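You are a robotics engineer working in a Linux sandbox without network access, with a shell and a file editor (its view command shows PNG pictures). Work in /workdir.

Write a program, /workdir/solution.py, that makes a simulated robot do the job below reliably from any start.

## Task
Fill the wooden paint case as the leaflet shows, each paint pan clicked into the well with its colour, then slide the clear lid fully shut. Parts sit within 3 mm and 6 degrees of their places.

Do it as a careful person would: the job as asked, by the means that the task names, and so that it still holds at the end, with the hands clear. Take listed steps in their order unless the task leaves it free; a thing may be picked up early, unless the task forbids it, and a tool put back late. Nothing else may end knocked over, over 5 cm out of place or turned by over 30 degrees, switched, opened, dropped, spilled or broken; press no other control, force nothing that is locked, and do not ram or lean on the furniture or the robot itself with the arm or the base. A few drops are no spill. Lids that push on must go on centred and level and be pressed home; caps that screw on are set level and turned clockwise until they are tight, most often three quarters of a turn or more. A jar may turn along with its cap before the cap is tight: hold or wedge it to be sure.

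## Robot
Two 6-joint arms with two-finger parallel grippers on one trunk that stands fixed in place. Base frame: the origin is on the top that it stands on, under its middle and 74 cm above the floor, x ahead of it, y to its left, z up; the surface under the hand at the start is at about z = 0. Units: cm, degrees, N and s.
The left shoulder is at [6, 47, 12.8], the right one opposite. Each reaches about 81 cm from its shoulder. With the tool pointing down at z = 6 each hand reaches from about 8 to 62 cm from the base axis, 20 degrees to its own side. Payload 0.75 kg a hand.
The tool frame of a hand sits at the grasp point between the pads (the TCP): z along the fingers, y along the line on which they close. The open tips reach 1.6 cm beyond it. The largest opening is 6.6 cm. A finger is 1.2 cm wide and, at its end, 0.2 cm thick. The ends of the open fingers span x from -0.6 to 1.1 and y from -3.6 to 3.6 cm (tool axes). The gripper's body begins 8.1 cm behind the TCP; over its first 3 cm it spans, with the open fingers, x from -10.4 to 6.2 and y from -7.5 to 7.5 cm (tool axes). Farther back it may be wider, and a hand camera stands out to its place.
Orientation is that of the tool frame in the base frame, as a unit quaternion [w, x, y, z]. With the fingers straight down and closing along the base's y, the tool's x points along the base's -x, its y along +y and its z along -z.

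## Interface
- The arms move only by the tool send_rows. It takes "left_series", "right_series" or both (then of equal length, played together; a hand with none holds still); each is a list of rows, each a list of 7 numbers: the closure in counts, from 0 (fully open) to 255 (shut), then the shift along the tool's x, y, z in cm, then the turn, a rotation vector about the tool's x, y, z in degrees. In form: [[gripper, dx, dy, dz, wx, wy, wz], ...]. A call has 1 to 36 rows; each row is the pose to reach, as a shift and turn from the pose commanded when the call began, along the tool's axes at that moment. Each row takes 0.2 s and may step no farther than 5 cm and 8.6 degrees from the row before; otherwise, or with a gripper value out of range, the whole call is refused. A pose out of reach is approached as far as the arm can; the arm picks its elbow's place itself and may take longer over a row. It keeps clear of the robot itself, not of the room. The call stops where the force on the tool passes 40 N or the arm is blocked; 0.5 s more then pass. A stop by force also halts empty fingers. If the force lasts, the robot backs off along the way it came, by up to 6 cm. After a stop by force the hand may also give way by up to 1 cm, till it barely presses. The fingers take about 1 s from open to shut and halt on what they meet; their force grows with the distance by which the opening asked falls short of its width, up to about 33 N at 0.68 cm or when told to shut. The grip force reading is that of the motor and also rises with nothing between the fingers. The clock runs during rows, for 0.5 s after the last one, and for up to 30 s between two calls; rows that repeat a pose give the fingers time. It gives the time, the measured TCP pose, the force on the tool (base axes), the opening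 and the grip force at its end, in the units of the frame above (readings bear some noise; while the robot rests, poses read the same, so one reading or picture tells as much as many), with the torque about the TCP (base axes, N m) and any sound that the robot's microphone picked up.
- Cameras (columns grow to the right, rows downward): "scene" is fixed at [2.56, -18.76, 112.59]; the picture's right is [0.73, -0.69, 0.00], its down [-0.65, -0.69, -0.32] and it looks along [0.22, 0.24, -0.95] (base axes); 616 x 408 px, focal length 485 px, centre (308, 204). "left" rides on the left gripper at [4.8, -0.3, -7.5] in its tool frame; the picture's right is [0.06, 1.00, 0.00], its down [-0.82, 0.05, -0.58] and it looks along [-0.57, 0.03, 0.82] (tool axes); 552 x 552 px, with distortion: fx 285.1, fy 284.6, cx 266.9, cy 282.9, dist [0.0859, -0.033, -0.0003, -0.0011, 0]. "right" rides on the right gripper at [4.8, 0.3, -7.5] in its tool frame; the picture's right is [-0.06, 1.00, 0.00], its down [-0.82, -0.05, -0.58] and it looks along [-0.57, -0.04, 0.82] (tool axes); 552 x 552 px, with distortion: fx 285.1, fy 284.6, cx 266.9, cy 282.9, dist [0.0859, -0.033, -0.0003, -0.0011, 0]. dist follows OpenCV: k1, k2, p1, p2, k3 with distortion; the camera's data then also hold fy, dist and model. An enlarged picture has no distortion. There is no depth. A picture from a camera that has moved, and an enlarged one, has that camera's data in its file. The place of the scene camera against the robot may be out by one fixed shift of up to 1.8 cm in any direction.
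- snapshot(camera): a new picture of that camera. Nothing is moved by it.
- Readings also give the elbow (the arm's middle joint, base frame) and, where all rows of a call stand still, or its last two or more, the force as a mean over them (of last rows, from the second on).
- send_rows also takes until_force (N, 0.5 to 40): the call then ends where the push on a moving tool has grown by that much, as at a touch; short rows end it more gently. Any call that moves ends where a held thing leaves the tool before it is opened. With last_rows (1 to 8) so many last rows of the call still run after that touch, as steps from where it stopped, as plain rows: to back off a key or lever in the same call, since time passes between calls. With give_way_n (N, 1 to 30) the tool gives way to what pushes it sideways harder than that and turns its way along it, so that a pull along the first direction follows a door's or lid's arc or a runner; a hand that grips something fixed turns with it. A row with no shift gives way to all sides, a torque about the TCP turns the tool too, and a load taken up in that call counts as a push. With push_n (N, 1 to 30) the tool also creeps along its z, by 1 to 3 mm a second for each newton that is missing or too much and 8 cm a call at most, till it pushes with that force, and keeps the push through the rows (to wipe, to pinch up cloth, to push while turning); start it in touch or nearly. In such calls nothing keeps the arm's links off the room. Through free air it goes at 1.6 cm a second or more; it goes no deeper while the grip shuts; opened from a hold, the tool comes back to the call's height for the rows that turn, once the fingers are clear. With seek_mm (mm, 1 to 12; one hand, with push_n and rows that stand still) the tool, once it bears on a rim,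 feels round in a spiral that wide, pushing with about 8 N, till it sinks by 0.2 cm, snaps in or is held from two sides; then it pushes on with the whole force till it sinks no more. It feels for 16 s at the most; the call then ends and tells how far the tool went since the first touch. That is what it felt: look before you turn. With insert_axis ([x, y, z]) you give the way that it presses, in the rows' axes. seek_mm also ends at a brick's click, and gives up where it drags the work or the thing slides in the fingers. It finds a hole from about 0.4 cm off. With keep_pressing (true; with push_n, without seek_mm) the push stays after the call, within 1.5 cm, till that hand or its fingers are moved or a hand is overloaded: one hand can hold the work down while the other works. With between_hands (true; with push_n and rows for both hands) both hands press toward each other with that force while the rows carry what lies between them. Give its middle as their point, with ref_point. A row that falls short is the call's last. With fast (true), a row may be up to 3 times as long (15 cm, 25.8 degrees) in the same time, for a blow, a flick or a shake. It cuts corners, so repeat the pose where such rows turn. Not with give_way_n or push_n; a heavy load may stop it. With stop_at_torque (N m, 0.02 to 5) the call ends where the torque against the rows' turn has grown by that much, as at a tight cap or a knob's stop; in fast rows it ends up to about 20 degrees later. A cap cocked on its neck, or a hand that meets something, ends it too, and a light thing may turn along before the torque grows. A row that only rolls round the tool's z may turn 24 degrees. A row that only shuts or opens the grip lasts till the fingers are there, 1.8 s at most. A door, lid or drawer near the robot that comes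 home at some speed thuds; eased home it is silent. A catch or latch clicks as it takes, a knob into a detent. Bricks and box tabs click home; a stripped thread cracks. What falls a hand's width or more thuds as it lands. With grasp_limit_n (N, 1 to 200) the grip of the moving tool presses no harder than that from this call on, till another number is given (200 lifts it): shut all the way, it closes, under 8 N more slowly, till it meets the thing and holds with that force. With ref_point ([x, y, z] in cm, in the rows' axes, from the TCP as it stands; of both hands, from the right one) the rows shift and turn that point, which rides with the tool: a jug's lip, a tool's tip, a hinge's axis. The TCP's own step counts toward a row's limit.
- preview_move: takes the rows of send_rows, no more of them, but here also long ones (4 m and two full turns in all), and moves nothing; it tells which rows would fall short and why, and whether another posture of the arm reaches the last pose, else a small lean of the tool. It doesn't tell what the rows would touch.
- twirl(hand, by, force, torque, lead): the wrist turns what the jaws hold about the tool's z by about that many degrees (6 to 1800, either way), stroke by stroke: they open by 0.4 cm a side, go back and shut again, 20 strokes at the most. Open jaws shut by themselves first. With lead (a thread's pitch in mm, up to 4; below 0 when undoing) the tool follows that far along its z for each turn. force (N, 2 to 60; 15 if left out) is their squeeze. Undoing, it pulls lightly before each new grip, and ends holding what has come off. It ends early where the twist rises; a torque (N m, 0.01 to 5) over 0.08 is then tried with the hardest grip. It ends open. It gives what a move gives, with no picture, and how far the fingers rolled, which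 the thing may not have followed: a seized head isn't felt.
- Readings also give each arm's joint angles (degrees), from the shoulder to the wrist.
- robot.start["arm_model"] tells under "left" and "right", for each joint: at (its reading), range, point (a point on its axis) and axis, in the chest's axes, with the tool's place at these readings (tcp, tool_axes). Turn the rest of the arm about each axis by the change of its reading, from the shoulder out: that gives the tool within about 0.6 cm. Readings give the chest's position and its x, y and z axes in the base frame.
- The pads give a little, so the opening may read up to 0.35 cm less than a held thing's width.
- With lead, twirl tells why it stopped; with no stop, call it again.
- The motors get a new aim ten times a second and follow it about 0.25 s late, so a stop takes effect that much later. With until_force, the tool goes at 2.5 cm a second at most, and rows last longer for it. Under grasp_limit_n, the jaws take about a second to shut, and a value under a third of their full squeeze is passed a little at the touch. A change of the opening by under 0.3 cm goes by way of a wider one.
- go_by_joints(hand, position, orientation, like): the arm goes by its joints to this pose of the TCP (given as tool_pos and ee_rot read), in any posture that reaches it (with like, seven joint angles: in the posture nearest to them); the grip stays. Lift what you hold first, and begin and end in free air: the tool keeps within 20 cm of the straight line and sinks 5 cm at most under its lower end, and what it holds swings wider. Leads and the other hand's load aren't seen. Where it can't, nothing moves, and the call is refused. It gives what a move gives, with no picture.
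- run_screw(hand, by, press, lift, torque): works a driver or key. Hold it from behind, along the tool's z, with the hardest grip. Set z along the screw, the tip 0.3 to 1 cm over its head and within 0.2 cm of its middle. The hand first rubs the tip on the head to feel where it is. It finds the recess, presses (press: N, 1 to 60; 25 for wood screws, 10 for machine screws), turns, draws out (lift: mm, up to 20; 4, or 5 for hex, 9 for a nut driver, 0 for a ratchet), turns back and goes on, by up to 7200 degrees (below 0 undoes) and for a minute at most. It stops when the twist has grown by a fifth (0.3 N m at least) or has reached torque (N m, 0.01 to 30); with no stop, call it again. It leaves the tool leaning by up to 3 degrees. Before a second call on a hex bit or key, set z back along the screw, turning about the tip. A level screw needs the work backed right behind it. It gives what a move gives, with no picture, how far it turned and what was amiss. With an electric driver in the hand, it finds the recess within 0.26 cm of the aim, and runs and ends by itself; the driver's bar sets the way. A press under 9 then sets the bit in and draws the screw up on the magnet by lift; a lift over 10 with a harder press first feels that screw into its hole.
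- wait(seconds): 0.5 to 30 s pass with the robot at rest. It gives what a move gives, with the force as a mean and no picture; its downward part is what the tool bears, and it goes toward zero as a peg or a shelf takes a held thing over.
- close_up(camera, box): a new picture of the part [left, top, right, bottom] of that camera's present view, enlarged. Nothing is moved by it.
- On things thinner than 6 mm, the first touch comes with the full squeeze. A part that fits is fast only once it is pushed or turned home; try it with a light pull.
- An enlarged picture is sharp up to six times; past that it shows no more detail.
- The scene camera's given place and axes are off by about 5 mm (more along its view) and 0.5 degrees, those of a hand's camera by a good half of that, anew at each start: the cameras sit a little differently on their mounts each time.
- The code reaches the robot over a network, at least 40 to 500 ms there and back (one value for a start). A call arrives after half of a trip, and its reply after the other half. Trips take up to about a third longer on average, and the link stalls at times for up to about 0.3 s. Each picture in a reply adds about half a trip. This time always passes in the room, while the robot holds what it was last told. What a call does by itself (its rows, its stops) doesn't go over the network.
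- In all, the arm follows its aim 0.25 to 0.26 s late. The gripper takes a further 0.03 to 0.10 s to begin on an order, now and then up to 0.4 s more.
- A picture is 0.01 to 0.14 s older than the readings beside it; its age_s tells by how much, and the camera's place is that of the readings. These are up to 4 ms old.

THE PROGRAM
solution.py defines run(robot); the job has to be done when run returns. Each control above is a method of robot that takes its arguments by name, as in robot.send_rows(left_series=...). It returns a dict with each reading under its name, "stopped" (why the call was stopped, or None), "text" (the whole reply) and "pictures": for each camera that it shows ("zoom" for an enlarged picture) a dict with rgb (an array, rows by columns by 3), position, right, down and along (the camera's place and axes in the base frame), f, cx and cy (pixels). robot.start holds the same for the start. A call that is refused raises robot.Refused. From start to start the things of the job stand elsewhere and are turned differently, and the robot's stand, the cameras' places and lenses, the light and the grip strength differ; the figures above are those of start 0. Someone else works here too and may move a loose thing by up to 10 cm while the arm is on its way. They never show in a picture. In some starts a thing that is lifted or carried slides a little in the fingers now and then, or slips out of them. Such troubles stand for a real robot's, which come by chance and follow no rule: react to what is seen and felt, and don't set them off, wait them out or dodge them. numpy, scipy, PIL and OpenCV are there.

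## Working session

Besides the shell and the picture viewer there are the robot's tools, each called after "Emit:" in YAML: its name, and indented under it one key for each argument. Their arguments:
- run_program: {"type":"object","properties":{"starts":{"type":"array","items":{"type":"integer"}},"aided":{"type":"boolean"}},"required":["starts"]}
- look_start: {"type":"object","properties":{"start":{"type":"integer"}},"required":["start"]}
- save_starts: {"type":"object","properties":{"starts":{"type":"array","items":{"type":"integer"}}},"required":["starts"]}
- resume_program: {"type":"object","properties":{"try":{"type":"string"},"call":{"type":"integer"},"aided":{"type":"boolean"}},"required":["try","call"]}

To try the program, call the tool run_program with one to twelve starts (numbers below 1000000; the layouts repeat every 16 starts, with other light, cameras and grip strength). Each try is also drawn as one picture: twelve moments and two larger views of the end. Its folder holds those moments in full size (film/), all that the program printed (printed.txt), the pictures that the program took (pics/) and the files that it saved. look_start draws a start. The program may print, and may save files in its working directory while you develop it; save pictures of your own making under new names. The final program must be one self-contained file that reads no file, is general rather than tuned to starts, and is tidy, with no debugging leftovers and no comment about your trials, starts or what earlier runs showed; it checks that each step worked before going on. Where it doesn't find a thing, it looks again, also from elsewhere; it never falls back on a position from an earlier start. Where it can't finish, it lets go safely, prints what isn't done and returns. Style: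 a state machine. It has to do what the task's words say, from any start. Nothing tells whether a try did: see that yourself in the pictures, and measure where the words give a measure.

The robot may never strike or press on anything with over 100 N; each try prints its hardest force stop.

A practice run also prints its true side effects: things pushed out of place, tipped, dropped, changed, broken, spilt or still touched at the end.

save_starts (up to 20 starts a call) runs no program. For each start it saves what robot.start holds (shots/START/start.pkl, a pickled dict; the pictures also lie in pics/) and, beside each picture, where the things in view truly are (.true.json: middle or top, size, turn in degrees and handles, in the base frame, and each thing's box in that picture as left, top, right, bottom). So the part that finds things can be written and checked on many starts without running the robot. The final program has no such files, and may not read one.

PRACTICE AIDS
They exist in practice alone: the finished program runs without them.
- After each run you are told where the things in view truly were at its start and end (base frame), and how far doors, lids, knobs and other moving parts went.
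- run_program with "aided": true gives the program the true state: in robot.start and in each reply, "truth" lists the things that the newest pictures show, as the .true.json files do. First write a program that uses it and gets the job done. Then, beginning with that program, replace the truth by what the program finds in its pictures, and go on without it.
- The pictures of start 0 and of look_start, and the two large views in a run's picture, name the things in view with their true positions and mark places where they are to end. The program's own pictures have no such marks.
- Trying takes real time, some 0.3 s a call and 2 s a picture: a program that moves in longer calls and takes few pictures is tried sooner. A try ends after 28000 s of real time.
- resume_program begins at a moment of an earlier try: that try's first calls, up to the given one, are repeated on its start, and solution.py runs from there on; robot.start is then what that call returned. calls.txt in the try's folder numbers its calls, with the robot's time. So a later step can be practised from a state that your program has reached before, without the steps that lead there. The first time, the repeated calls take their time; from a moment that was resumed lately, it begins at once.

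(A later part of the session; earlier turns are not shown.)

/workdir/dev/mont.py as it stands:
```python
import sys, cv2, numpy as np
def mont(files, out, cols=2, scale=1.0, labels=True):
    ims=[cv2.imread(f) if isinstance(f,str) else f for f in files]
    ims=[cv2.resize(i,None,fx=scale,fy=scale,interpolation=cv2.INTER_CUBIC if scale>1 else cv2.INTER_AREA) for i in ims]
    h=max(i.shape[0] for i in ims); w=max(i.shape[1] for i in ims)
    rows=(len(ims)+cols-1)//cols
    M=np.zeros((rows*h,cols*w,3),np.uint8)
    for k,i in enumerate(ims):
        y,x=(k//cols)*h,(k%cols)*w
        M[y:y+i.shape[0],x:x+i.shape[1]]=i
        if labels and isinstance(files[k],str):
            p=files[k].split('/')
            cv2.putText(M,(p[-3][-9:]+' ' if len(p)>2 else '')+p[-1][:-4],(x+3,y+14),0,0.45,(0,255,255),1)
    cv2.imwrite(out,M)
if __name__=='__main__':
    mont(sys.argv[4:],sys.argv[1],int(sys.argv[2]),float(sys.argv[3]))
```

Emit:
run_program:
  starts: [7]

```text
start 7: the program ran to its end; ended at 102 s after 85 calls; force stops 0; side effects: none; picture: runs/005_start7/film.png
truly, at the start (base frame, cm): wooden paint case middle [24.0, 4.0, 2.2], turned -90.0 degrees; mixing palette middle [-1.0, -22.0, 0.8], turned 11.0 degrees; paint brush middle [8.4, -10.8, 0.6], turned -78.0 degrees; eraser middle [1.5, -31.7, 0.8], turned -7.0 degrees; clear sliding lid middle [25.3, -25.3, 1.1], turned -83.0 degrees; yellow paint pan middle [11.6, 2.7, 0.8], turned 32.0 degrees; orange paint pan middle [37.3, 15.1, 0.8], turned -83.0 degrees; red paint pan middle [28.6, 32.0, 0.8], turned 147.0 degrees; purple paint pan middle [34.1, 22.4, 0.8], turned -63.0 degrees; blue paint pan middle [37.1, -4.8, 0.8], turned 93.0 degrees; green paint pan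 middle [19.5, 22.8, 0.8], turned 103.0 degrees; leaflet middle [51.3, 3.8, 13.3], turned -89.0 degrees; taped stock carton middle [53.5, -45.0, 6.5], turned -88.0 degrees
truly, at the end (base frame, cm): wooden paint case middle [24.0, 4.0, 2.2], turned -90.0 degrees; mixing palette middle [-1.0, -22.0, 0.8], turned 11.0 degrees; paint brush middle [8.4, -10.8, 0.6], turned -78.0 degrees; eraser middle [1.5, -31.7, 0.8], turned -7.0 degrees; clear sliding lid middle [25.3, -25.3, 1.1], turned -83.0 degrees; yellow paint pan middle [11.6, 2.7, 0.8], turned 32.0 degrees; orange paint pan middle [37.3, 15.1, 0.8], turned -83.0 degrees; red paint pan middle [28.6, 32.0, 0.8], turned 147.0 degrees; purple paint pan middle [34.1, 22.4, 0.8], turned -63.0 degrees; blue paint pan middle [37.1, -4.8, 0.8], turned 93.0 degrees; green paint pan middle [19.5, 22.8, 0.8], turned 103.0 degrees; leaflet middle [51.3, 3.8, 13.3], turned -89.0 degrees
r 12 t 82.1 [30. -2. 10.] err [ 0.09 -0.21  0.  ] [ 0.1 -0.1 -0.4] F [-8.1, -15.8, -3.1] w 6.6 
r 1 t 82.9 [30.1 -2.  10. ] err [-0.01 -0.18  0.  ] [ 0.1 -0.1 -0.4] F [-7.6, -16.0, -3.8] w 6.6 
r 1 t 83.7 [30.2 -2.  10. ] err [-0.09 -0.1   0.01] [ 0.1 -0.1 -0.3] F [-8.9, -16.2, -2.8] w 6.6 
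r 1 t 84.5 [30.3 -2.  10. ] err [-0.13 -0.01  0.12] [-0.1 -0.1 -0.1] F [-9.1, -16.1, -3.3] w 6.6 
r 1 t 85.4 [30.4 -2.  10. ] err [-0.22  0.    0.13] [-0.1 -0.1 -0.1] F [-8.1, -14.0, -2.6] w 6.6 
r 1 t 86.2 [30.3 -2.  10. ] err [-0.11  0.01  0.13] [-0.  -0.2 -0.1] F [-4.5, -9.7, -1.7] w 6.6 
r 1 t 87.0 [30.2 -2.  10. ] err [-0.01  0.01  0.13] [-0.  -0.2 -0.1] F [-4.6, -9.1, -1.4] w 6.6 
r 1 t 87.8 [30.1 -2.  10. ] err [0.09 0.01 0.13] [-0.  -0.2 -0.1] F [-2.6, -4.2, 0.2] w 6.6 
r 1 t 88.6 [30. -2. 10.] err [0.19 0.01 0.13] [-0.  -0.2 -0.1] F [-2.2, -4.5, 0.3] w 6.6 
r 1 t 89.4 [30.  -1.9 10. ] err [ 0.19 -0.09  0.12] [-0.1 -0.1 -0.1] F [-3.3, -6.7, -1.2] w 6.6 
r 1 t 90.2 [30.  -1.8 10. ] err [ 0.16 -0.17  0.12] [-0.1 -0.1 -0.1] F [-9.3, -16.4, -3.0] w 6.6 
r 1 t 91.1 [30.  -1.7 10. ] err [ 0.18 -0.2   0.23] [-0.  -0.2 -0.1] F [-7.9, -15.3, -3.2] w 6.6 
r 1 t 91.9 [30.  -1.6 10. ] err [ 0.17 -0.23  0.13] [-0.1 -0.1 -0.1] F [-8.3, -15.0, -3.4] w 6.6 
r 1 t 92.7 [30.  -1.7 10. ] err [ 0.17 -0.12  0.14] [-0.1 -0.1 -0.1] F [-2.3, -6.2, -0.1] w 6.6 
r 1 t 93.5 [30.  -1.8 10. ] err [ 0.17 -0.02  0.13] [-0.1 -0.1 -0.1] F [-1.3, -2.5, 0.6] w 6.6 
r 1 t 94.3 [30.  -1.9 10. ] err [0.17 0.08 0.12] [-0.1 -0.1 -0.1] F [3.7, 5.0, 2.7] w 6.6 
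r 1 t 95.2 [30. -2. 10.] err [ 0.11  0.08 -0.09] [-0.3 -0.  -0.1] F [3.3, 7.2, 1.6] w 6.6 
r 1 t 96.2 [30.  -2.   9.8] err [ 0.09  0.03 -0.11] [-0.3  0.1 -0.1] F [6.3, 10.7, 2.4] w 6.6 
r 1 t 97.0 [30.  -2.   9.6] err [0.11 0.07 0.07] [-0.1 -0.1 -0.1] F [4.3, 9.1, 4.0] w 6.6 
r 1 t 97.8 [30.  -2.   9.4] err [0.13 0.13 0.22] [ 0.1 -0.1 -0.1] F [2.4, 4.5, 4.0] w 6.6 
r 1 t 98.6 [30.  -2.   9.2] err [0.17 0.2  0.39] [ 0.2 -0.2 -0.1] F [3.1, 5.5, 5.2] w 6.6 
r 1 t 99.5 [30.  -2.   9.4] err [0.17 0.19 0.17] [ 0.2 -0.2 -0.1] F [1.9, 5.2, 3.2] w 6.6 
r 1 t 100.3 [30.  -2.   9.6] err [ 0.14  0.15 -0.04] [ 0.1 -0.2 -0.1] F [-1.9, -2.7, -0.5] w 6.6 
r 1 t 101.1 [30.  -2.   9.8] err [ 0.06  0.01 -0.24] [-0.3  0.1 -0.1] F [-2.9, -4.0, -2.7] w 6.6 
r 1 t 101.9 [30. -2. 10.] err [ 0.03 -0.08 -0.42] [-0.5  0.1 -0.1] F [-2.9, -4.3, -3.4] w 6.6
```

```bash
cd /workdir; D=$(ls -d runs/* | tail -1); head -9 $D/printed.txt | cut -c1-230 ; ls $D/pics/*.png | xargs -n1 basename | tr '\n' ' '
```

```text
r 12 t 82.1 [30. -2. 10.] err [ 0.09 -0.21  0.  ] [ 0.1 -0.1 -0.4] F [-8.1, -15.8, -3.1] w 6.6 
r 1 t 82.9 [30.1 -2.  10. ] err [-0.01 -0.18  0.  ] [ 0.1 -0.1 -0.4] F [-7.6, -16.0, -3.8] w 6.6 
r 1 t 83.7 [30.2 -2.  10. ] err [-0.09 -0.1   0.01] [ 0.1 -0.1 -0.3] F [-8.9, -16.2, -2.8] w 6.6 
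r 1 t 84.5 [30.3 -2.  10. ] err [-0.13 -0.01  0.12] [-0.1 -0.1 -0.1] F [-9.1, -16.1, -3.3] w 6.6 
r 1 t 85.4 [30.4 -2.  10. ] err [-0.22  0.    0.13] [-0.1 -0.1 -0.1] F [-8.1, -14.0, -2.6] w 6.6 
r 1 t 86.2 [30.3 -2.  10. ] err [-0.11  0.01  0.13] [-0.  -0.2 -0.1] F [-4.5, -9.7, -1.7] w 6.6 
r 1 t 87.0 [30.2 -2.  10. ] err [-0.01  0.01  0.13] [-0.  -0.2 -0.1] F [-4.6, -9.1, -1.4] w 6.6 
r 1 t 87.8 [30.1 -2.  10. ] err [0.09 0.01 0.13] [-0.  -0.2 -0.1] F [-2.6, -4.2, 0.2] w 6.6 
r 1 t 88.6 [30. -2. 10.] err [0.19 0.01 0.13] [-0.  -0.2 -0.1] F [-2.2, -4.5, 0.3] w 6.6 
000_left.png 000_right.png 000_scene.png 004_right.png 005_zoom.png 007_right.png 008_zoom.png 010_right.png 011_zoom.png 012_zoom.png 015_right.png 016_zoom.png 018_right.png 019_zoom.png 023_right.png 024_zoom.png 027_right.png 028_zoom.png 030_right.png 031_zoom.png 034_right.png 035_zoom.png 037_right.png 038_zoom.png 041_right.png 043_right.png 045_right.png 048_right.png 051_left.png 054_left.png 055_zoom.png 057_left.png 061_left.png 065_left.png 069_left.png 071_left.png 
```

```bash
cd /workdir; P=runs/005_start7/pics; python3 dev/mont.py tmp/a.png 3 1 $P/010_right.png $P/011_zoom.png $P/012_zoom.png $P/016_zoom.png $P/019_zoom.png $P/055_zoom.png; python3 dev/mont.py tmp/b.png 3 1 $P/024_zoom.png $P/028_zoom.png $P/031_zoom.png $P/038_zoom.png $P/043_right.png $P/045_right.png
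```

```text
(no output)
```

View /workdir/tmp/a.png

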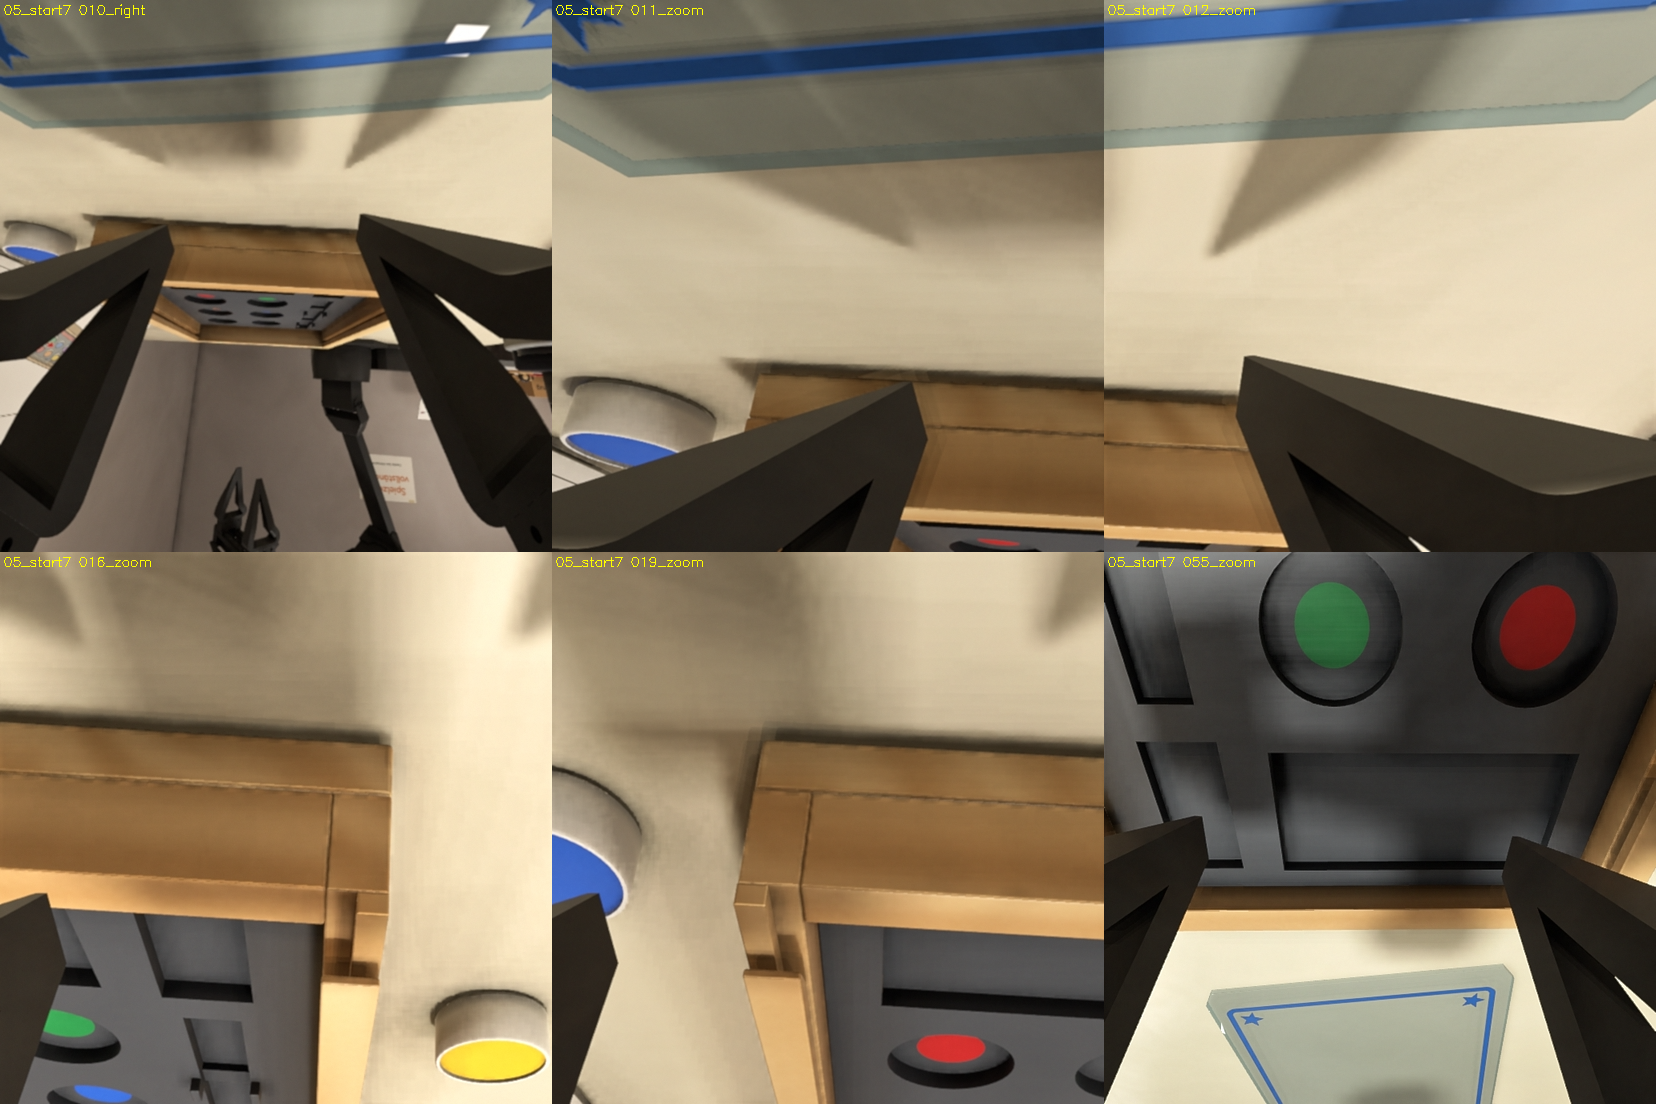

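View /workdir/tmp/b.png

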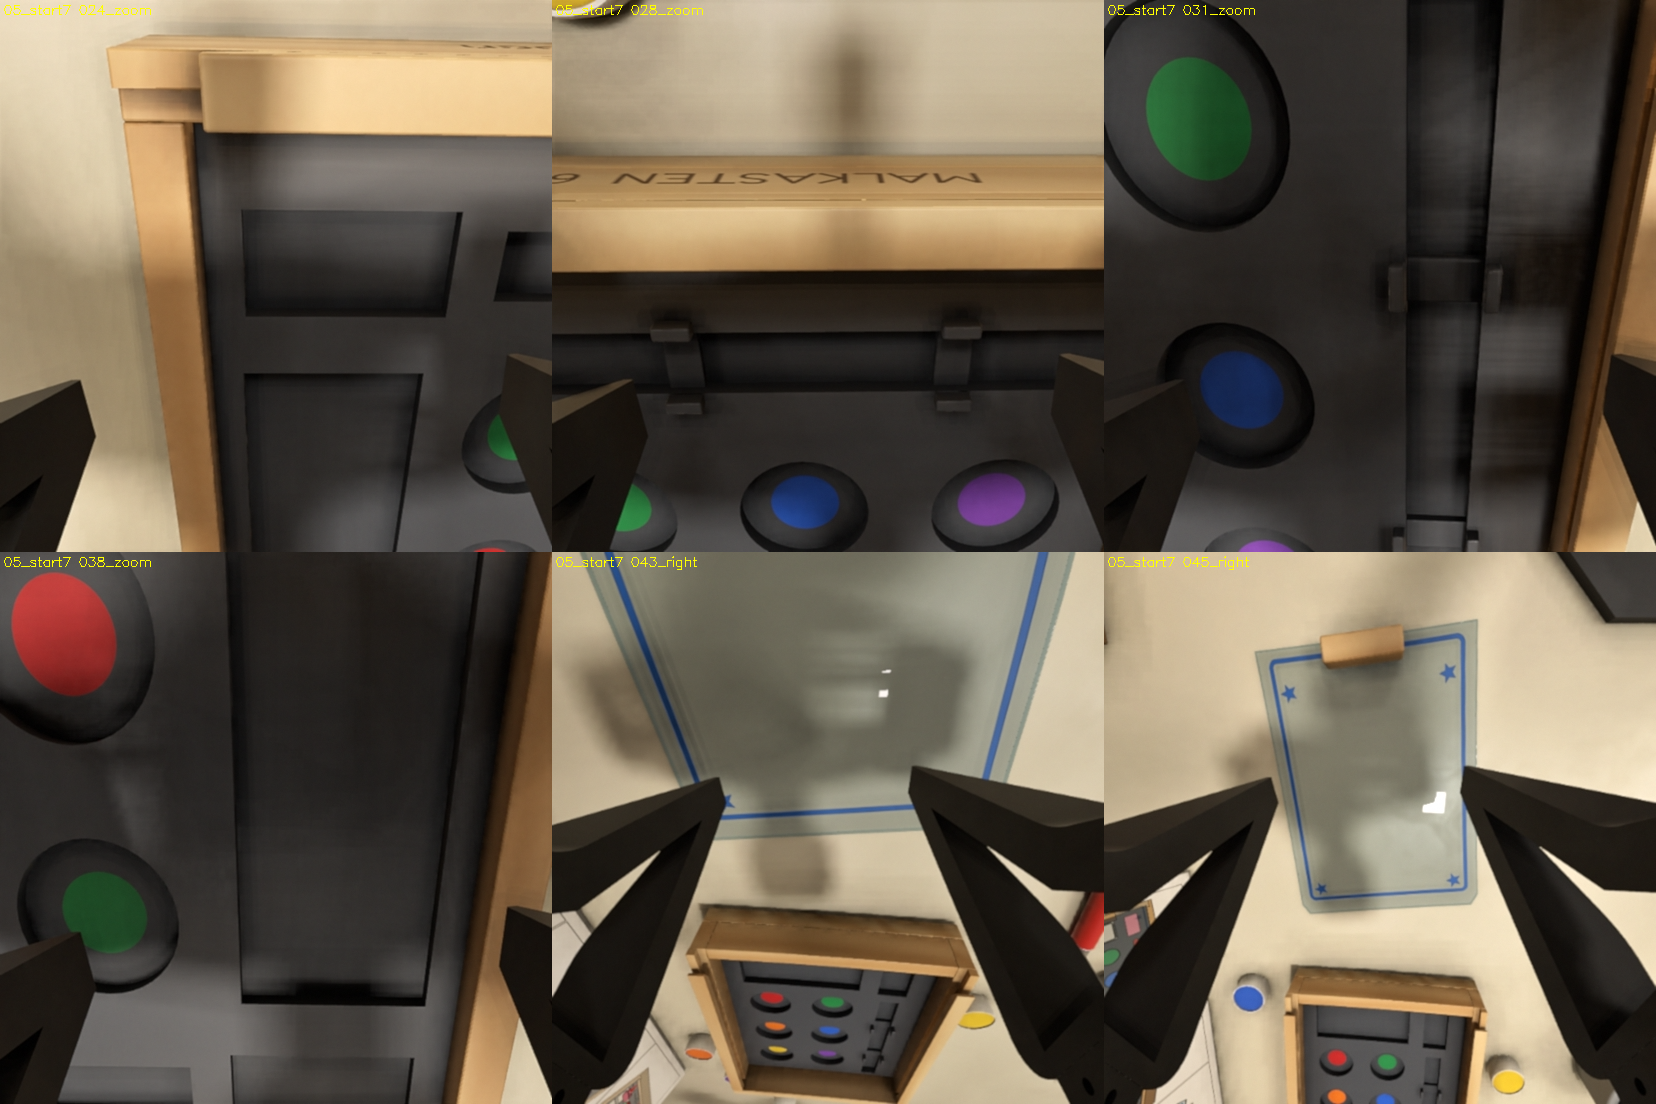

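```bash
cd /workdir; cat > dev/util.py <<'E'
import numpy as np, cv2, json, pickle, glob, sys
from scipy.spatial.transform import Rotation as Rot
np.set_printoptions(suppress=True,linewidth=200,precision=3)
def pose(R,p):
    T=np.eye(4); T[:3,:3]=R; T[:3,3]=p; return T
def rv(v): return Rot.from_rotvec(np.radians(v)).as_matrix()
def rvec(R): return np.degrees(Rot.from_matrix(R).as_rotvec())
inv=np.linalg.inv
def loadpic(f):
    d=json.load(open(f[:-4]+'.json')); d['rgb']=cv2.imread(f)[:,:,::-1].copy(); return d
def campose(d):
    R=np.array([d['right'],d['down'],d['along']]).T; U,_,V=np.linalg.svd(R); return pose(U@V,d['position'])
def proj(d,Pc):
    x=Pc[:,0]/Pc[:,2]; y=Pc[:,1]/Pc[:,2]
    if 'dist' in d:
        k1,k2,p1,p2,k3=d['dist']; r=x*x+y*y; rr=np.minimum(r,2.2); s=1+k1*rr+k2*rr*rr+k3*rr**3
        x,y=x*s+2*p1*x*y+p2*(r+2*x*x),y*s+p1*(r+2*y*y)+2*p2*x*y
    return np.stack([d['f']*x+d['cx'],d.get('fy',d['f'])*y+d['cy']],1)
def xf(T,P): return np.asarray(P)@T[:3,:3].T+T[:3,3]
def rectify(d,Tco,z,xr,yr,res=40,grid=True):
    xs=np.arange(xr[0],xr[1],1/res); ys=np.arange(yr[1],yr[0],-1/res)
    X,Y=np.meshgrid(xs,ys); uv=proj(d,xf(Tco,np.stack([X.ravel(),Y.ravel(),np.full(X.size,z)],1))).astype(np.float32)-0.5
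    im=cv2.remap(d['rgb'],uv[:,0].reshape(X.shape),uv[:,1].reshape(X.shape),cv2.INTER_CUBIC)[:,:,::-1].copy()
    if grid:
        for x in range(int(np.ceil(xr[0])),int(xr[1])+1):
            cv2.putText(im,str(x),(int((x-xr[0])*res)-6,12),0,.4,(0,0,255),1)
            for y in range(int(np.ceil(yr[0])),int(yr[1])+1):
                cv2.circle(im,(int((x-xr[0])*res),int((yr[1]-y)*res)),1,(0,255,255),-1)
        for y in range(int(np.ceil(yr[0])),int(yr[1])+1): cv2.putText(im,str(y),(0,int((yr[1]-y)*res)+4),0,.4,(0,0,255),1)
    return im
E
python3 - <<'E'
import sys; sys.path.insert(0,'dev')
from util import *
P='runs/002_start0/pics/'
d=loadpic(P+'006_zoom.png'); a=rectify(d,inv(campose(d))@pose(rv([0,0,89]),[37.6,20.8,0]),1.5,(-14,14),(-11,11),32)
d=loadpic(P+'007_zoom.png'); b=rectify(d,inv(campose(d))@pose(rv([0,0,77]),[34.1,-29.5,0]),0.3,(-14,14),(-11,11),32)
d=loadpic(P+'008_zoom.png'); c=rectify(d,inv(campose(d))@pose(rv([0,0,91]),[16.3,4.4,0]),0.6,(-9,9),(-3,3),49.8)
e=rectify(d,inv(campose(d))@pose(rv([0,0,182]),[28.3,1.2,0]),1.5,(-9,9),(-3,3),49.8)
cv2.imwrite('tmp/a.png',np.vstack([np.hstack([a,b]),np.hstack([c[:,:896],e[:,:896]])]))
E
```

```text
(no output)
```

View /workdir/tmp/a.png

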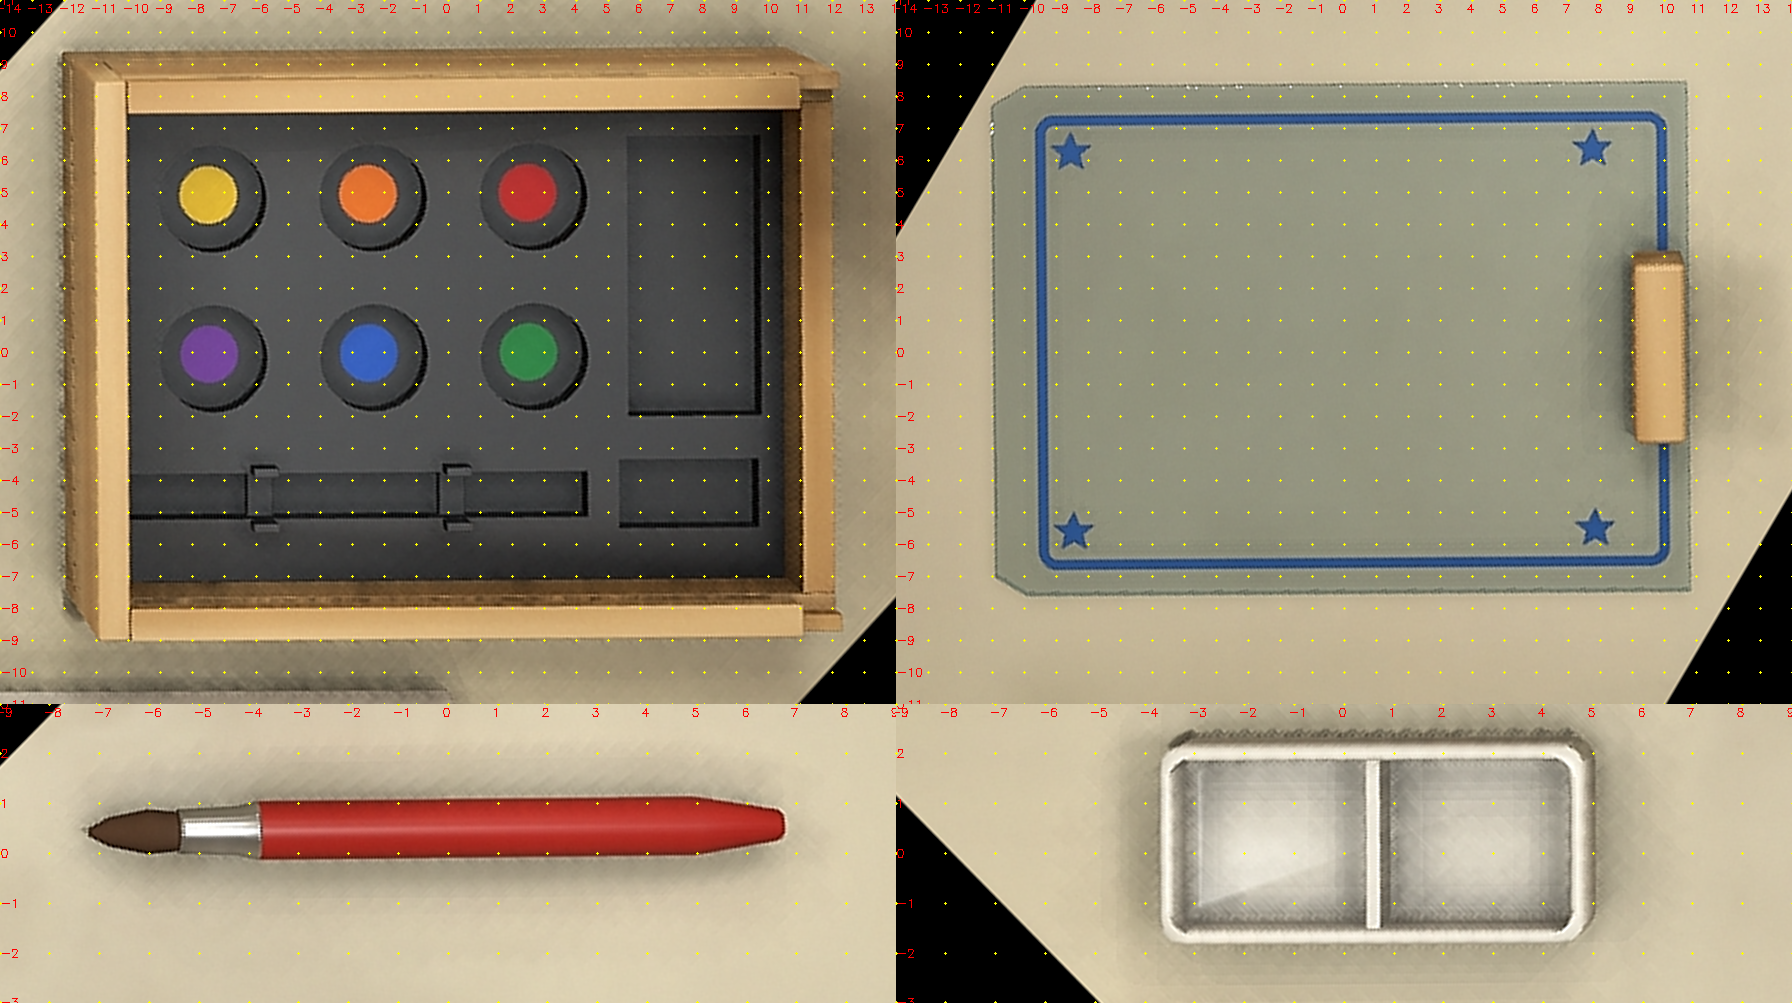

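```bash
cd /workdir; cat > dev/fitcase.py <<'E'
import sys; sys.path.insert(0,'dev')
from util import *
from scipy.optimize import least_squares
from scipy.ndimage import map_coordinates, gaussian_filter
G=dict(wx=-7.4,wy=4.6,px=5.,py=5.,rd=.9,zd=1.2,rw=1.67,zt=1.7,p0=5.65,p1=9.8,p2=-2.3,p3=6.45,e0=5.4,e1=9.75,e2=-5.75,e3=-3.6,b0=-9.8,b1=4.4,b2=-5.45,b3=-4.05,
 li=7.6,lx=10.3,ci=-10.5,oi=10.5,zo=3.4,zs=3.9,si=8.1)
def line(a,b,inn,kind,step=.5):
    a,b=np.array(a,float),np.array(b,float); n=N.setdefault(len(out),max(3,int(np.linalg.norm(b-a)/step))); u=(np.arange(n)+.8)/(n+.6)
    out.append((a+u[:,None]*(b-a),np.tile((b-a)/np.linalg.norm(b-a),(n,1)),np.tile(inn,(n,1)),np.full(n,kind)))
def circ(c,r,kind,n=24):
    t=np.arange(n)*2*np.pi/n; e=np.stack([np.cos(t),np.sin(t),0*t],1)
    out.append((c+r*e,np.stack([-e[:,1],e[:,0],0*t],1),-e,np.full(n,kind)))
def rect(x0,x1,y0,y1,z,kind):
    line([x0,y0,z],[x1,y0,z],[0,1,0],kind); line([x0,y1,z],[x1,y1,z],[0,-1,0],kind); line([x0,y0,z],[x0,y1,z],[1,0,0],kind,.3); line([x1,y0,z],[x1,y1,z],[-1,0,0],kind,.3)
N={}
def model(g):
    global out; out=[]
    for i in range(3):
        for j in range(2):
            c=np.array([g['wx']+i*g['px'],g['wy']-j*g['py'],0]); circ(c+[0,0,g['zd']],g['rd'],0); circ(c+[0,0,g['zt']],g['rw'],1)
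    for k in 'peb': rect(g[k+'0'],g[k+'1'],g[k+'2'],g[k+'3'],g['zt'],1)
    for s in (1,-1):
        line([-11.5,s*8.6,4.3],[g['lx'],s*8.6,4.3],[0,-s,0],2); line([-10.5,s*g['li'],4.3],[g['lx'],s*g['li'],4.3],[0,s,0],3)
        line([g['lx'],s*7.6,4.3],[g['lx'],s*8.6,4.3],[-1,0,0],2,.2)
        line([10.4,s*g['si'],g['zs']],[11.5,s*g['si'],g['zs']],[0,s,0],2,.2)
        line([10.4,s*8.6,g['zs']],[11.5,s*8.6,g['zs']],[0,-s,0],2,.2)
        line([11.5,s*8.1,g['zs']],[11.5,s*8.6,g['zs']],[-1,0,0],2,.2)
    line([-11.5,-8.6,4.3],[-11.5,8.6,4.3],[1,0,0],2); line([g['ci'],-7.6,4.3],[g['ci'],7.6,4.3],[-1,0,0],3)
    line([11.5,-7.6,g['zo']],[11.5,7.6,g['zo']],[-1,0,0],2); line([g['oi'],-7.6,g['zo']],[g['oi'],7.6,g['zo']],[1,0,0],3)
    return [np.concatenate(a) for a in zip(*out)]
def visible(P,C,g):
    ok=np.ones(len(P),bool)
    for lo,hi in (([-11.5,7.6,0],[10.3,8.6,4.3]),([-11.5,-8.6,0],[10.3,-7.6,4.3]),([-11.5,-8.6,0],[-10.5,8.6,4.3]),([10.5,-8.6,0],[11.5,8.6,g['zo']])):
        d=C-P; m=np.where(P[:,2:3]<3,.15,-.08); t0=(np.array(lo)-m-P)/d; t1=(np.array(hi)+m-P)/d
        a=np.minimum(t0,t1).max(1); b=np.maximum(t0,t1).min(1); ok&=~((a<b)&(b>0)&(a<1))
    return ok
def fmask(d,base):
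    h,w=d['rgb'].shape[:2]; m=np.zeros((552,552),np.uint8)
    cv2.fillPoly(m,[np.array([[0,250],[175,210],[190,250],[95,552],[0,552]]),np.array([[552,245],[350,200],[343,245],[470,552],[552,552]])],1)
    if 'dist' in d: return m>0
    U,V=np.meshgrid(np.arange(w)+.5,np.arange(h)+.5); r=np.stack([(U-d['cx'])/d['f'],(V-d['cy'])/d['f'],1+0*U],-1).reshape(-1,3)
    uv=proj(base,r).astype(np.float32); return cv2.remap(m,uv[:,0].reshape(h,w),uv[:,1].reshape(h,w),cv2.INTER_NEAREST)>0
def measure(d,T,M,g,rng):
    P,t,inn,kind=M; Pc=xf(T,P); C=inv(T)[:3,3]
    uv=proj(d,Pc); tt=proj(d,xf(T,P+.01*t))-uv; n=np.stack([-tt[:,1],tt[:,0]],1); n/=np.linalg.norm(n,axis=1)[:,None]+1e-12
    n*=np.sign(((proj(d,xf(T,P+.01*inn))-uv)*n).sum(1))[:,None]
    h,w=d['rgb'].shape[:2]
    ok=(Pc[:,2]>2)&(uv[:,0]>4)&(uv[:,0]<w-4)&(uv[:,1]>4)&(uv[:,1]<h-4)&visible(P,C,g)
    ok[ok]&=~d['mask'][uv[ok,1].astype(int),uv[ok,0].astype(int)]
    s=np.arange(-rng,rng+.01,.5); S=uv[:,None]+s[None,:,None]*n[:,None]-.5
    prof=np.stack([map_coordinates(d['img'][...,c],[S[...,1],S[...,0]],order=1,mode='nearest') for c in range(3)],-1)
    lum=prof.mean(-1); ch=prof.max(-1)-prof.min(-1)
    gl=np.gradient(np.log(lum+8),axis=1); gc=np.gradient(ch,axis=1)/60; gr=np.linalg.norm(np.gradient(prof,axis=1),axis=-1)/100
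    sc=np.where(kind[:,None]==0,gc,np.where(kind[:,None]==1,-gl,np.where(kind[:,None]==3,np.gradient(lum,axis=1)/60,gr)))
    k=np.clip((sc*(1-.3*(s/rng)**2)).argmax(1),1,len(s)-2); i=np.arange(len(P)); a,b,c=sc[i,k-1],sc[i,k],sc[i,k+1]
    off=s[k]+.5*np.clip(.5*(a-c)/(a-2*b+c-1e-9),-1,1); ok&=(b>.02)&(b>=a)&(b>=c)
    return np.flatnonzero(ok),(uv+off[:,None]*n)[ok],n[ok]
def upd(T,x): return pose(rv(x[:3]),x[3:])@T
HUE={'y':(0,0,22),'o':(1,0,10),'r':(2,0,0),'p':(0,1,137),'b':(1,1,111),'g':(2,1,66)}
def initpose(d,T,g):
    hsv=cv2.cvtColor(d['rgb'],cv2.COLOR_RGB2HSV).astype(int); O=[];I=[]
    for i,j,hh in HUE.values():
        p=np.array([[g['wx']+5*i,g['wy']-5*j,g['zd']]]); u=proj(d,xf(T,p))[0]; ar=np.pi*(.9*d['f']/xf(T,p)[0,2])**2
        m=(np.abs((hsv[...,0]-hh+90)%180-90)<(5 if j==0 else 12))&(hsv[...,1]>(170 if j==0 else 80))&(hsv[...,2]>40)
        n,l,st,c=cv2.connectedComponentsWithStats(cv2.morphologyEx(m.astype(np.uint8),cv2.MORPH_OPEN,np.ones((3,3))))
        cs=[(np.linalg.norm(c[k]-u),k) for k in range(1,n) if .15*ar<st[k,4]<2*ar]
        if cs and min(cs)[0]<.14*d['f']: O.append(p[0]); I.append(c[min(cs)[1]]+.5)
    if not O: return T
    O,I=np.array(O),np.array(I)
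    x=least_squares(lambda x:np.r_[(proj(d,xf(upd(T,x),O))-I).ravel()*285/d['f'],x[:3]*.3,x[3:]*2],np.zeros(6),loss='soft_l1').x
    return upd(T,x)
if __name__=='__main__':
    files=sorted(glob.glob('runs/005_start7/pics/0*.png'))[3:]
    Two=pose(rv([0,0,-90]),[24,4,0]); views=[]; M=model(G)
    for f in files:
        d=loadpic(f); d['name']=f[-13:-4]
        if 'dist' in d: base=d
        d['mask']=fmask(d,base); d['img']=gaussian_filter(d['rgb'].astype(np.float32),(.7,.7,0))
        d['T0']=inv(campose(d))@Two
        d['T']=initpose(d,d['T0'],G) if 'dist' in d else None; d['base']=base
        if any(k in d['name'] for k in ('010','011','012','041','043','045','048','071')): continue
        views.append(d)
    bases=[v for v in views if 'dist' in v]; keys=list(G); g=dict(G)
    for v in views: v['bi']=[b is v['base'] for b in bases].index(True)
    for it,rng in enumerate((7,6,5,4,3,3,2,2,2)):
        M=model(g); ms=[measure(v,v['base']['T'],M,g,rng*(v['f']/285)**.7) for v in views]
        free=it>=1
        def res(x):
            gg={k:g[k]+x[i]*free for i,k in enumerate(keys)}; P=model(gg)[0]; r=[x[:len(keys)]*.5]
            for v,(i,u,n) in zip(views,ms):
                T=upd(v['base']['T'],x[len(keys)+6*v['bi']:][:6]); r.append(((proj(v,xf(T,P[i]))-u)*n).sum(1)*(285/v['f'])**.7)
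            return np.concatenate(r)
        x=least_squares(res,np.zeros(len(keys)+6*len(bases)),loss='cauchy',f_scale=rng*.2,max_nfev=6).x
        r=res(x); g={k:g[k]+x[i]*free for i,k in enumerate(keys)}
        for k,b in enumerate(bases): b['T']=upd(b['T'],x[len(keys)+6*k:][:6])
        print(it,len(r),np.median(np.abs(r)).round(3))
    print({k:round(float(v),3) for k,v in g.items()})
    ims=[]
    for v in views:
        im=v['rgb'][:,:,::-1].copy(); M=model(g); T=v['base']['T']; Pc=xf(T,M[0])
        for u in proj(v,Pc)[(Pc[:,2]>2)&visible(M[0],inv(T)[:3,3],g)]: cv2.circle(im,tuple(((u-.5)*16).astype(int).clip(-9999,99999).tolist()),16,(255,255,0),-1,cv2.LINE_AA,4)
        cv2.imwrite('tmp/v_'+v['name']+'.png',im)
    for b in bases:
        Cr=campose(b); Ct=Two@inv(b['T']); side=-1 if 'right' in b['name'] else 1
        Rc=np.array([[.06*side,1,0],[-.82,.05*side,-.58],[-.57,.035*side,.82]]).T; U,_,V=np.linalg.svd(Rc); X=pose(U@V,[4.8,-.3*side,-7.5])
        Tr=Cr@inv(X); Tt=Ct@inv(X); E=inv(Tr)@Tt
        print(b['name'],Tr[:3,3].round(0),'world dp',(Tt[:3,3]-Tr[:3,3]).round(2),'dr',rvec(Tt[:3,:3]@Tr[:3,:3].T).round(1),' tool dp',E[:3,3].round(2),'dr',rvec(E[:3,:3]).round(1))
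E
time python3 dev/fitcase.py; python3 dev/mont.py tmp/a.png 3 1 tmp/v_*004* tmp/v_*016* tmp/v_*019* tmp/v_*024* tmp/v_*055* tmp/v_*061*
```

```text
0 7966 0.605
1 7959 0.333
2 8428 0.268
3 8619 0.18
4 8563 0.154
5 8646 0.153
6 8137 0.139
7 8192 0.14
8 8169 0.139
{'wx': -7.313, 'wy': 4.408, 'px': 5.003, 'py': 5.001, 'rd': 0.9, 'zd': 1.764, 'rw': 1.659, 'zt': 2.208, 'p0': 5.627, 'p1': 9.77, 'p2': -2.459, 'p3': 6.285, 'e0': 5.325, 'e1': 9.679, 'e2': -5.96, 'e3': -3.828, 'b0': -9.952, 'b1': 4.322, 'b2': -5.599, 'b3': -4.188, 'li': 7.616, 'lx': 10.093, 'ci': -10.517, 'oi': 10.505, 'zo': 3.412, 'zs': 3.838, 'si': 8.099}
004_right [24. -0. 14.] world dp [-0.42  1.31 -0.08] dr [ 1.  -3.9  3.4]  tool dp [-1.3   0.43  0.07] dr [ 3.9 -1.1 -3.4]
007_right [ 24. -10.   8.] world dp [-0.39  1.11  0.04] dr [ 0.7 -4.2  4.4]  tool dp [-1.1   0.39  0.13] dr [ 3.4 -0.7 -5.1]
015_right [ 17. -11.   7.] world dp [-0.66  0.85  0.19] dr [ 0.9 -4.9  4.1]  tool dp [-0.84  0.66  0.25] dr [ 2.3 -0.9 -5.9]
018_right [ 31. -10.   7.] world dp [-0.48  0.53 -0.1 ] dr [-1.  -5.3  3.4]  tool dp [-0.41  0.48  0.35] dr [ 2.9  1.  -5.6]
023_right [20. -6.  8.] world dp [-0.32  1.35 -0.01] dr [ 1.3 -3.5  4.3]  tool dp [0.32 1.35 0.02] dr [-1.4 -3.5 -4.3]
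027_right [19.  6.  8.] world dp [-0.48  1.46 -0.14] dr [ 1.6 -3.6  3.5]  tool dp [0.48 1.46 0.12] dr [-1.6 -3.6 -3.5]
030_right [20.  4.  7.] world dp [-0.58  1.33 -0.14] dr [ 1.4 -3.8  3.8]  tool dp [-1.33  0.58  0.11] dr [ 3.9 -1.5 -3.7]
034_right [22.  2.  9.] world dp [-0.42  1.17 -0.11] dr [ 1.3 -4.   3.8]  tool dp [-0.42 -1.18  0.08] dr [ 1.3  4.1 -3.7]
037_right [24. -4.  7.] world dp [-0.35  1.09 -0.05] dr [ 1.1 -4.   4.3]  tool dp [-0.34 -1.09  0.03] dr [ 1.1  4.1 -4.3]
/051_left [24.  8. 12.] world dp [ 0.16 -0.07 -0.08] dr [ 0.2 -1.3 -2.5]  tool dp [-0.07  0.16  0.08] dr [-1.3  0.1  2.5]
/054_left [24. -2.  8.] world dp [ 0.02 -0.1  -0.1 ] dr [-0.1 -1.6 -2.5]  tool dp [-0.08  0.02  0.12] dr [-1.1 -0.1  2.7]
/057_left [24.  6. 11.] world dp [-0.24 -0.06 -0.1 ] dr [-0.2 -1.2 -2.5]  tool dp [ 0.24 -0.06  0.09] dr [ 0.2 -1.3  2.5]
/061_left [24.  6. 11.] world dp [ 0.08 -0.46 -0.05] dr [ 0.2 -1.6 -2.5]  tool dp [0.08 0.46 0.04] dr [0.2 1.7 2.5]
/065_left [24.  6. 12.] world dp [-0.28 -0.44 -0.1 ] dr [-0.  -1.7 -2.5]  tool dp [0.44 0.28 0.09] dr [1.7 0.  2.5]
/069_left [24. 16. 23.] world dp [ 0.25 -0.02 -0.06] dr [ 0.3 -1.3 -2.1]  tool dp [-0.02  0.25  0.06] dr [-1.3  0.3  2.1]
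real	0m19.940s
user	0m29.253s
sys	0m0.459s
[ WARN:0@0.012] global loadsave.cpp:275 findDecoder imread_('tmp/v_*016*'): can't open/read file: check file path/integrity
[ WARN:0@0.012] global loadsave.cpp:275 findDecoder imread_('tmp/v_*019*'): can't open/read file: check file path/integrity
[ WARN:0@0.012] global loadsave.cpp:275 findDecoder imread_('tmp/v_*024*'): can't open/read file: check file path/integrity
[ WARN:0@0.012] global loadsave.cpp:275 findDecoder imread_('tmp/v_*055*'): can't open/read file: check file path/integrity
[ WARN:0@0.012] global loadsave.cpp:275 findDecoder imread_('tmp/v_*061*'): can't open/read file: check file path/integrity
Traceback (most recent call last):
  File "/workdir/dev/mont.py", line 16, in <module>
    mont(sys.argv[4:],sys.argv[1],int(sys.argv[2]),float(sys.argv[3]))
    ~~~~^^^^^^^^^^^^^^^^^^^^^^^^^^^^^^^^^^^^^^^^^^^^^^^^^^^^^^^^^^^^^^
  File "/workdir/dev/mont.py", line 4, in mont
    ims=[cv2.resize(i,None,fx=scale,fy=scale,interpolation=cv2.INTER_CUBIC if scale>1 else cv2.INTER_AREA) for i in ims]
         ~~~~~~~~~~^^^^^^^^^^^^^^^^^^^^^^^^^^^^^^^^^^^^^^^^^^^^^^^^^^^^^^^^^^^^^^^^^^^^^^^^^^^^^^^^^^^^^^^
cv2.error: OpenCV(4.12.0) /io/opencv/modules/imgproc/src/resize.cpp:4208: error: (-215:Assertion failed) !ssize.empty() in function 'resize'
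```

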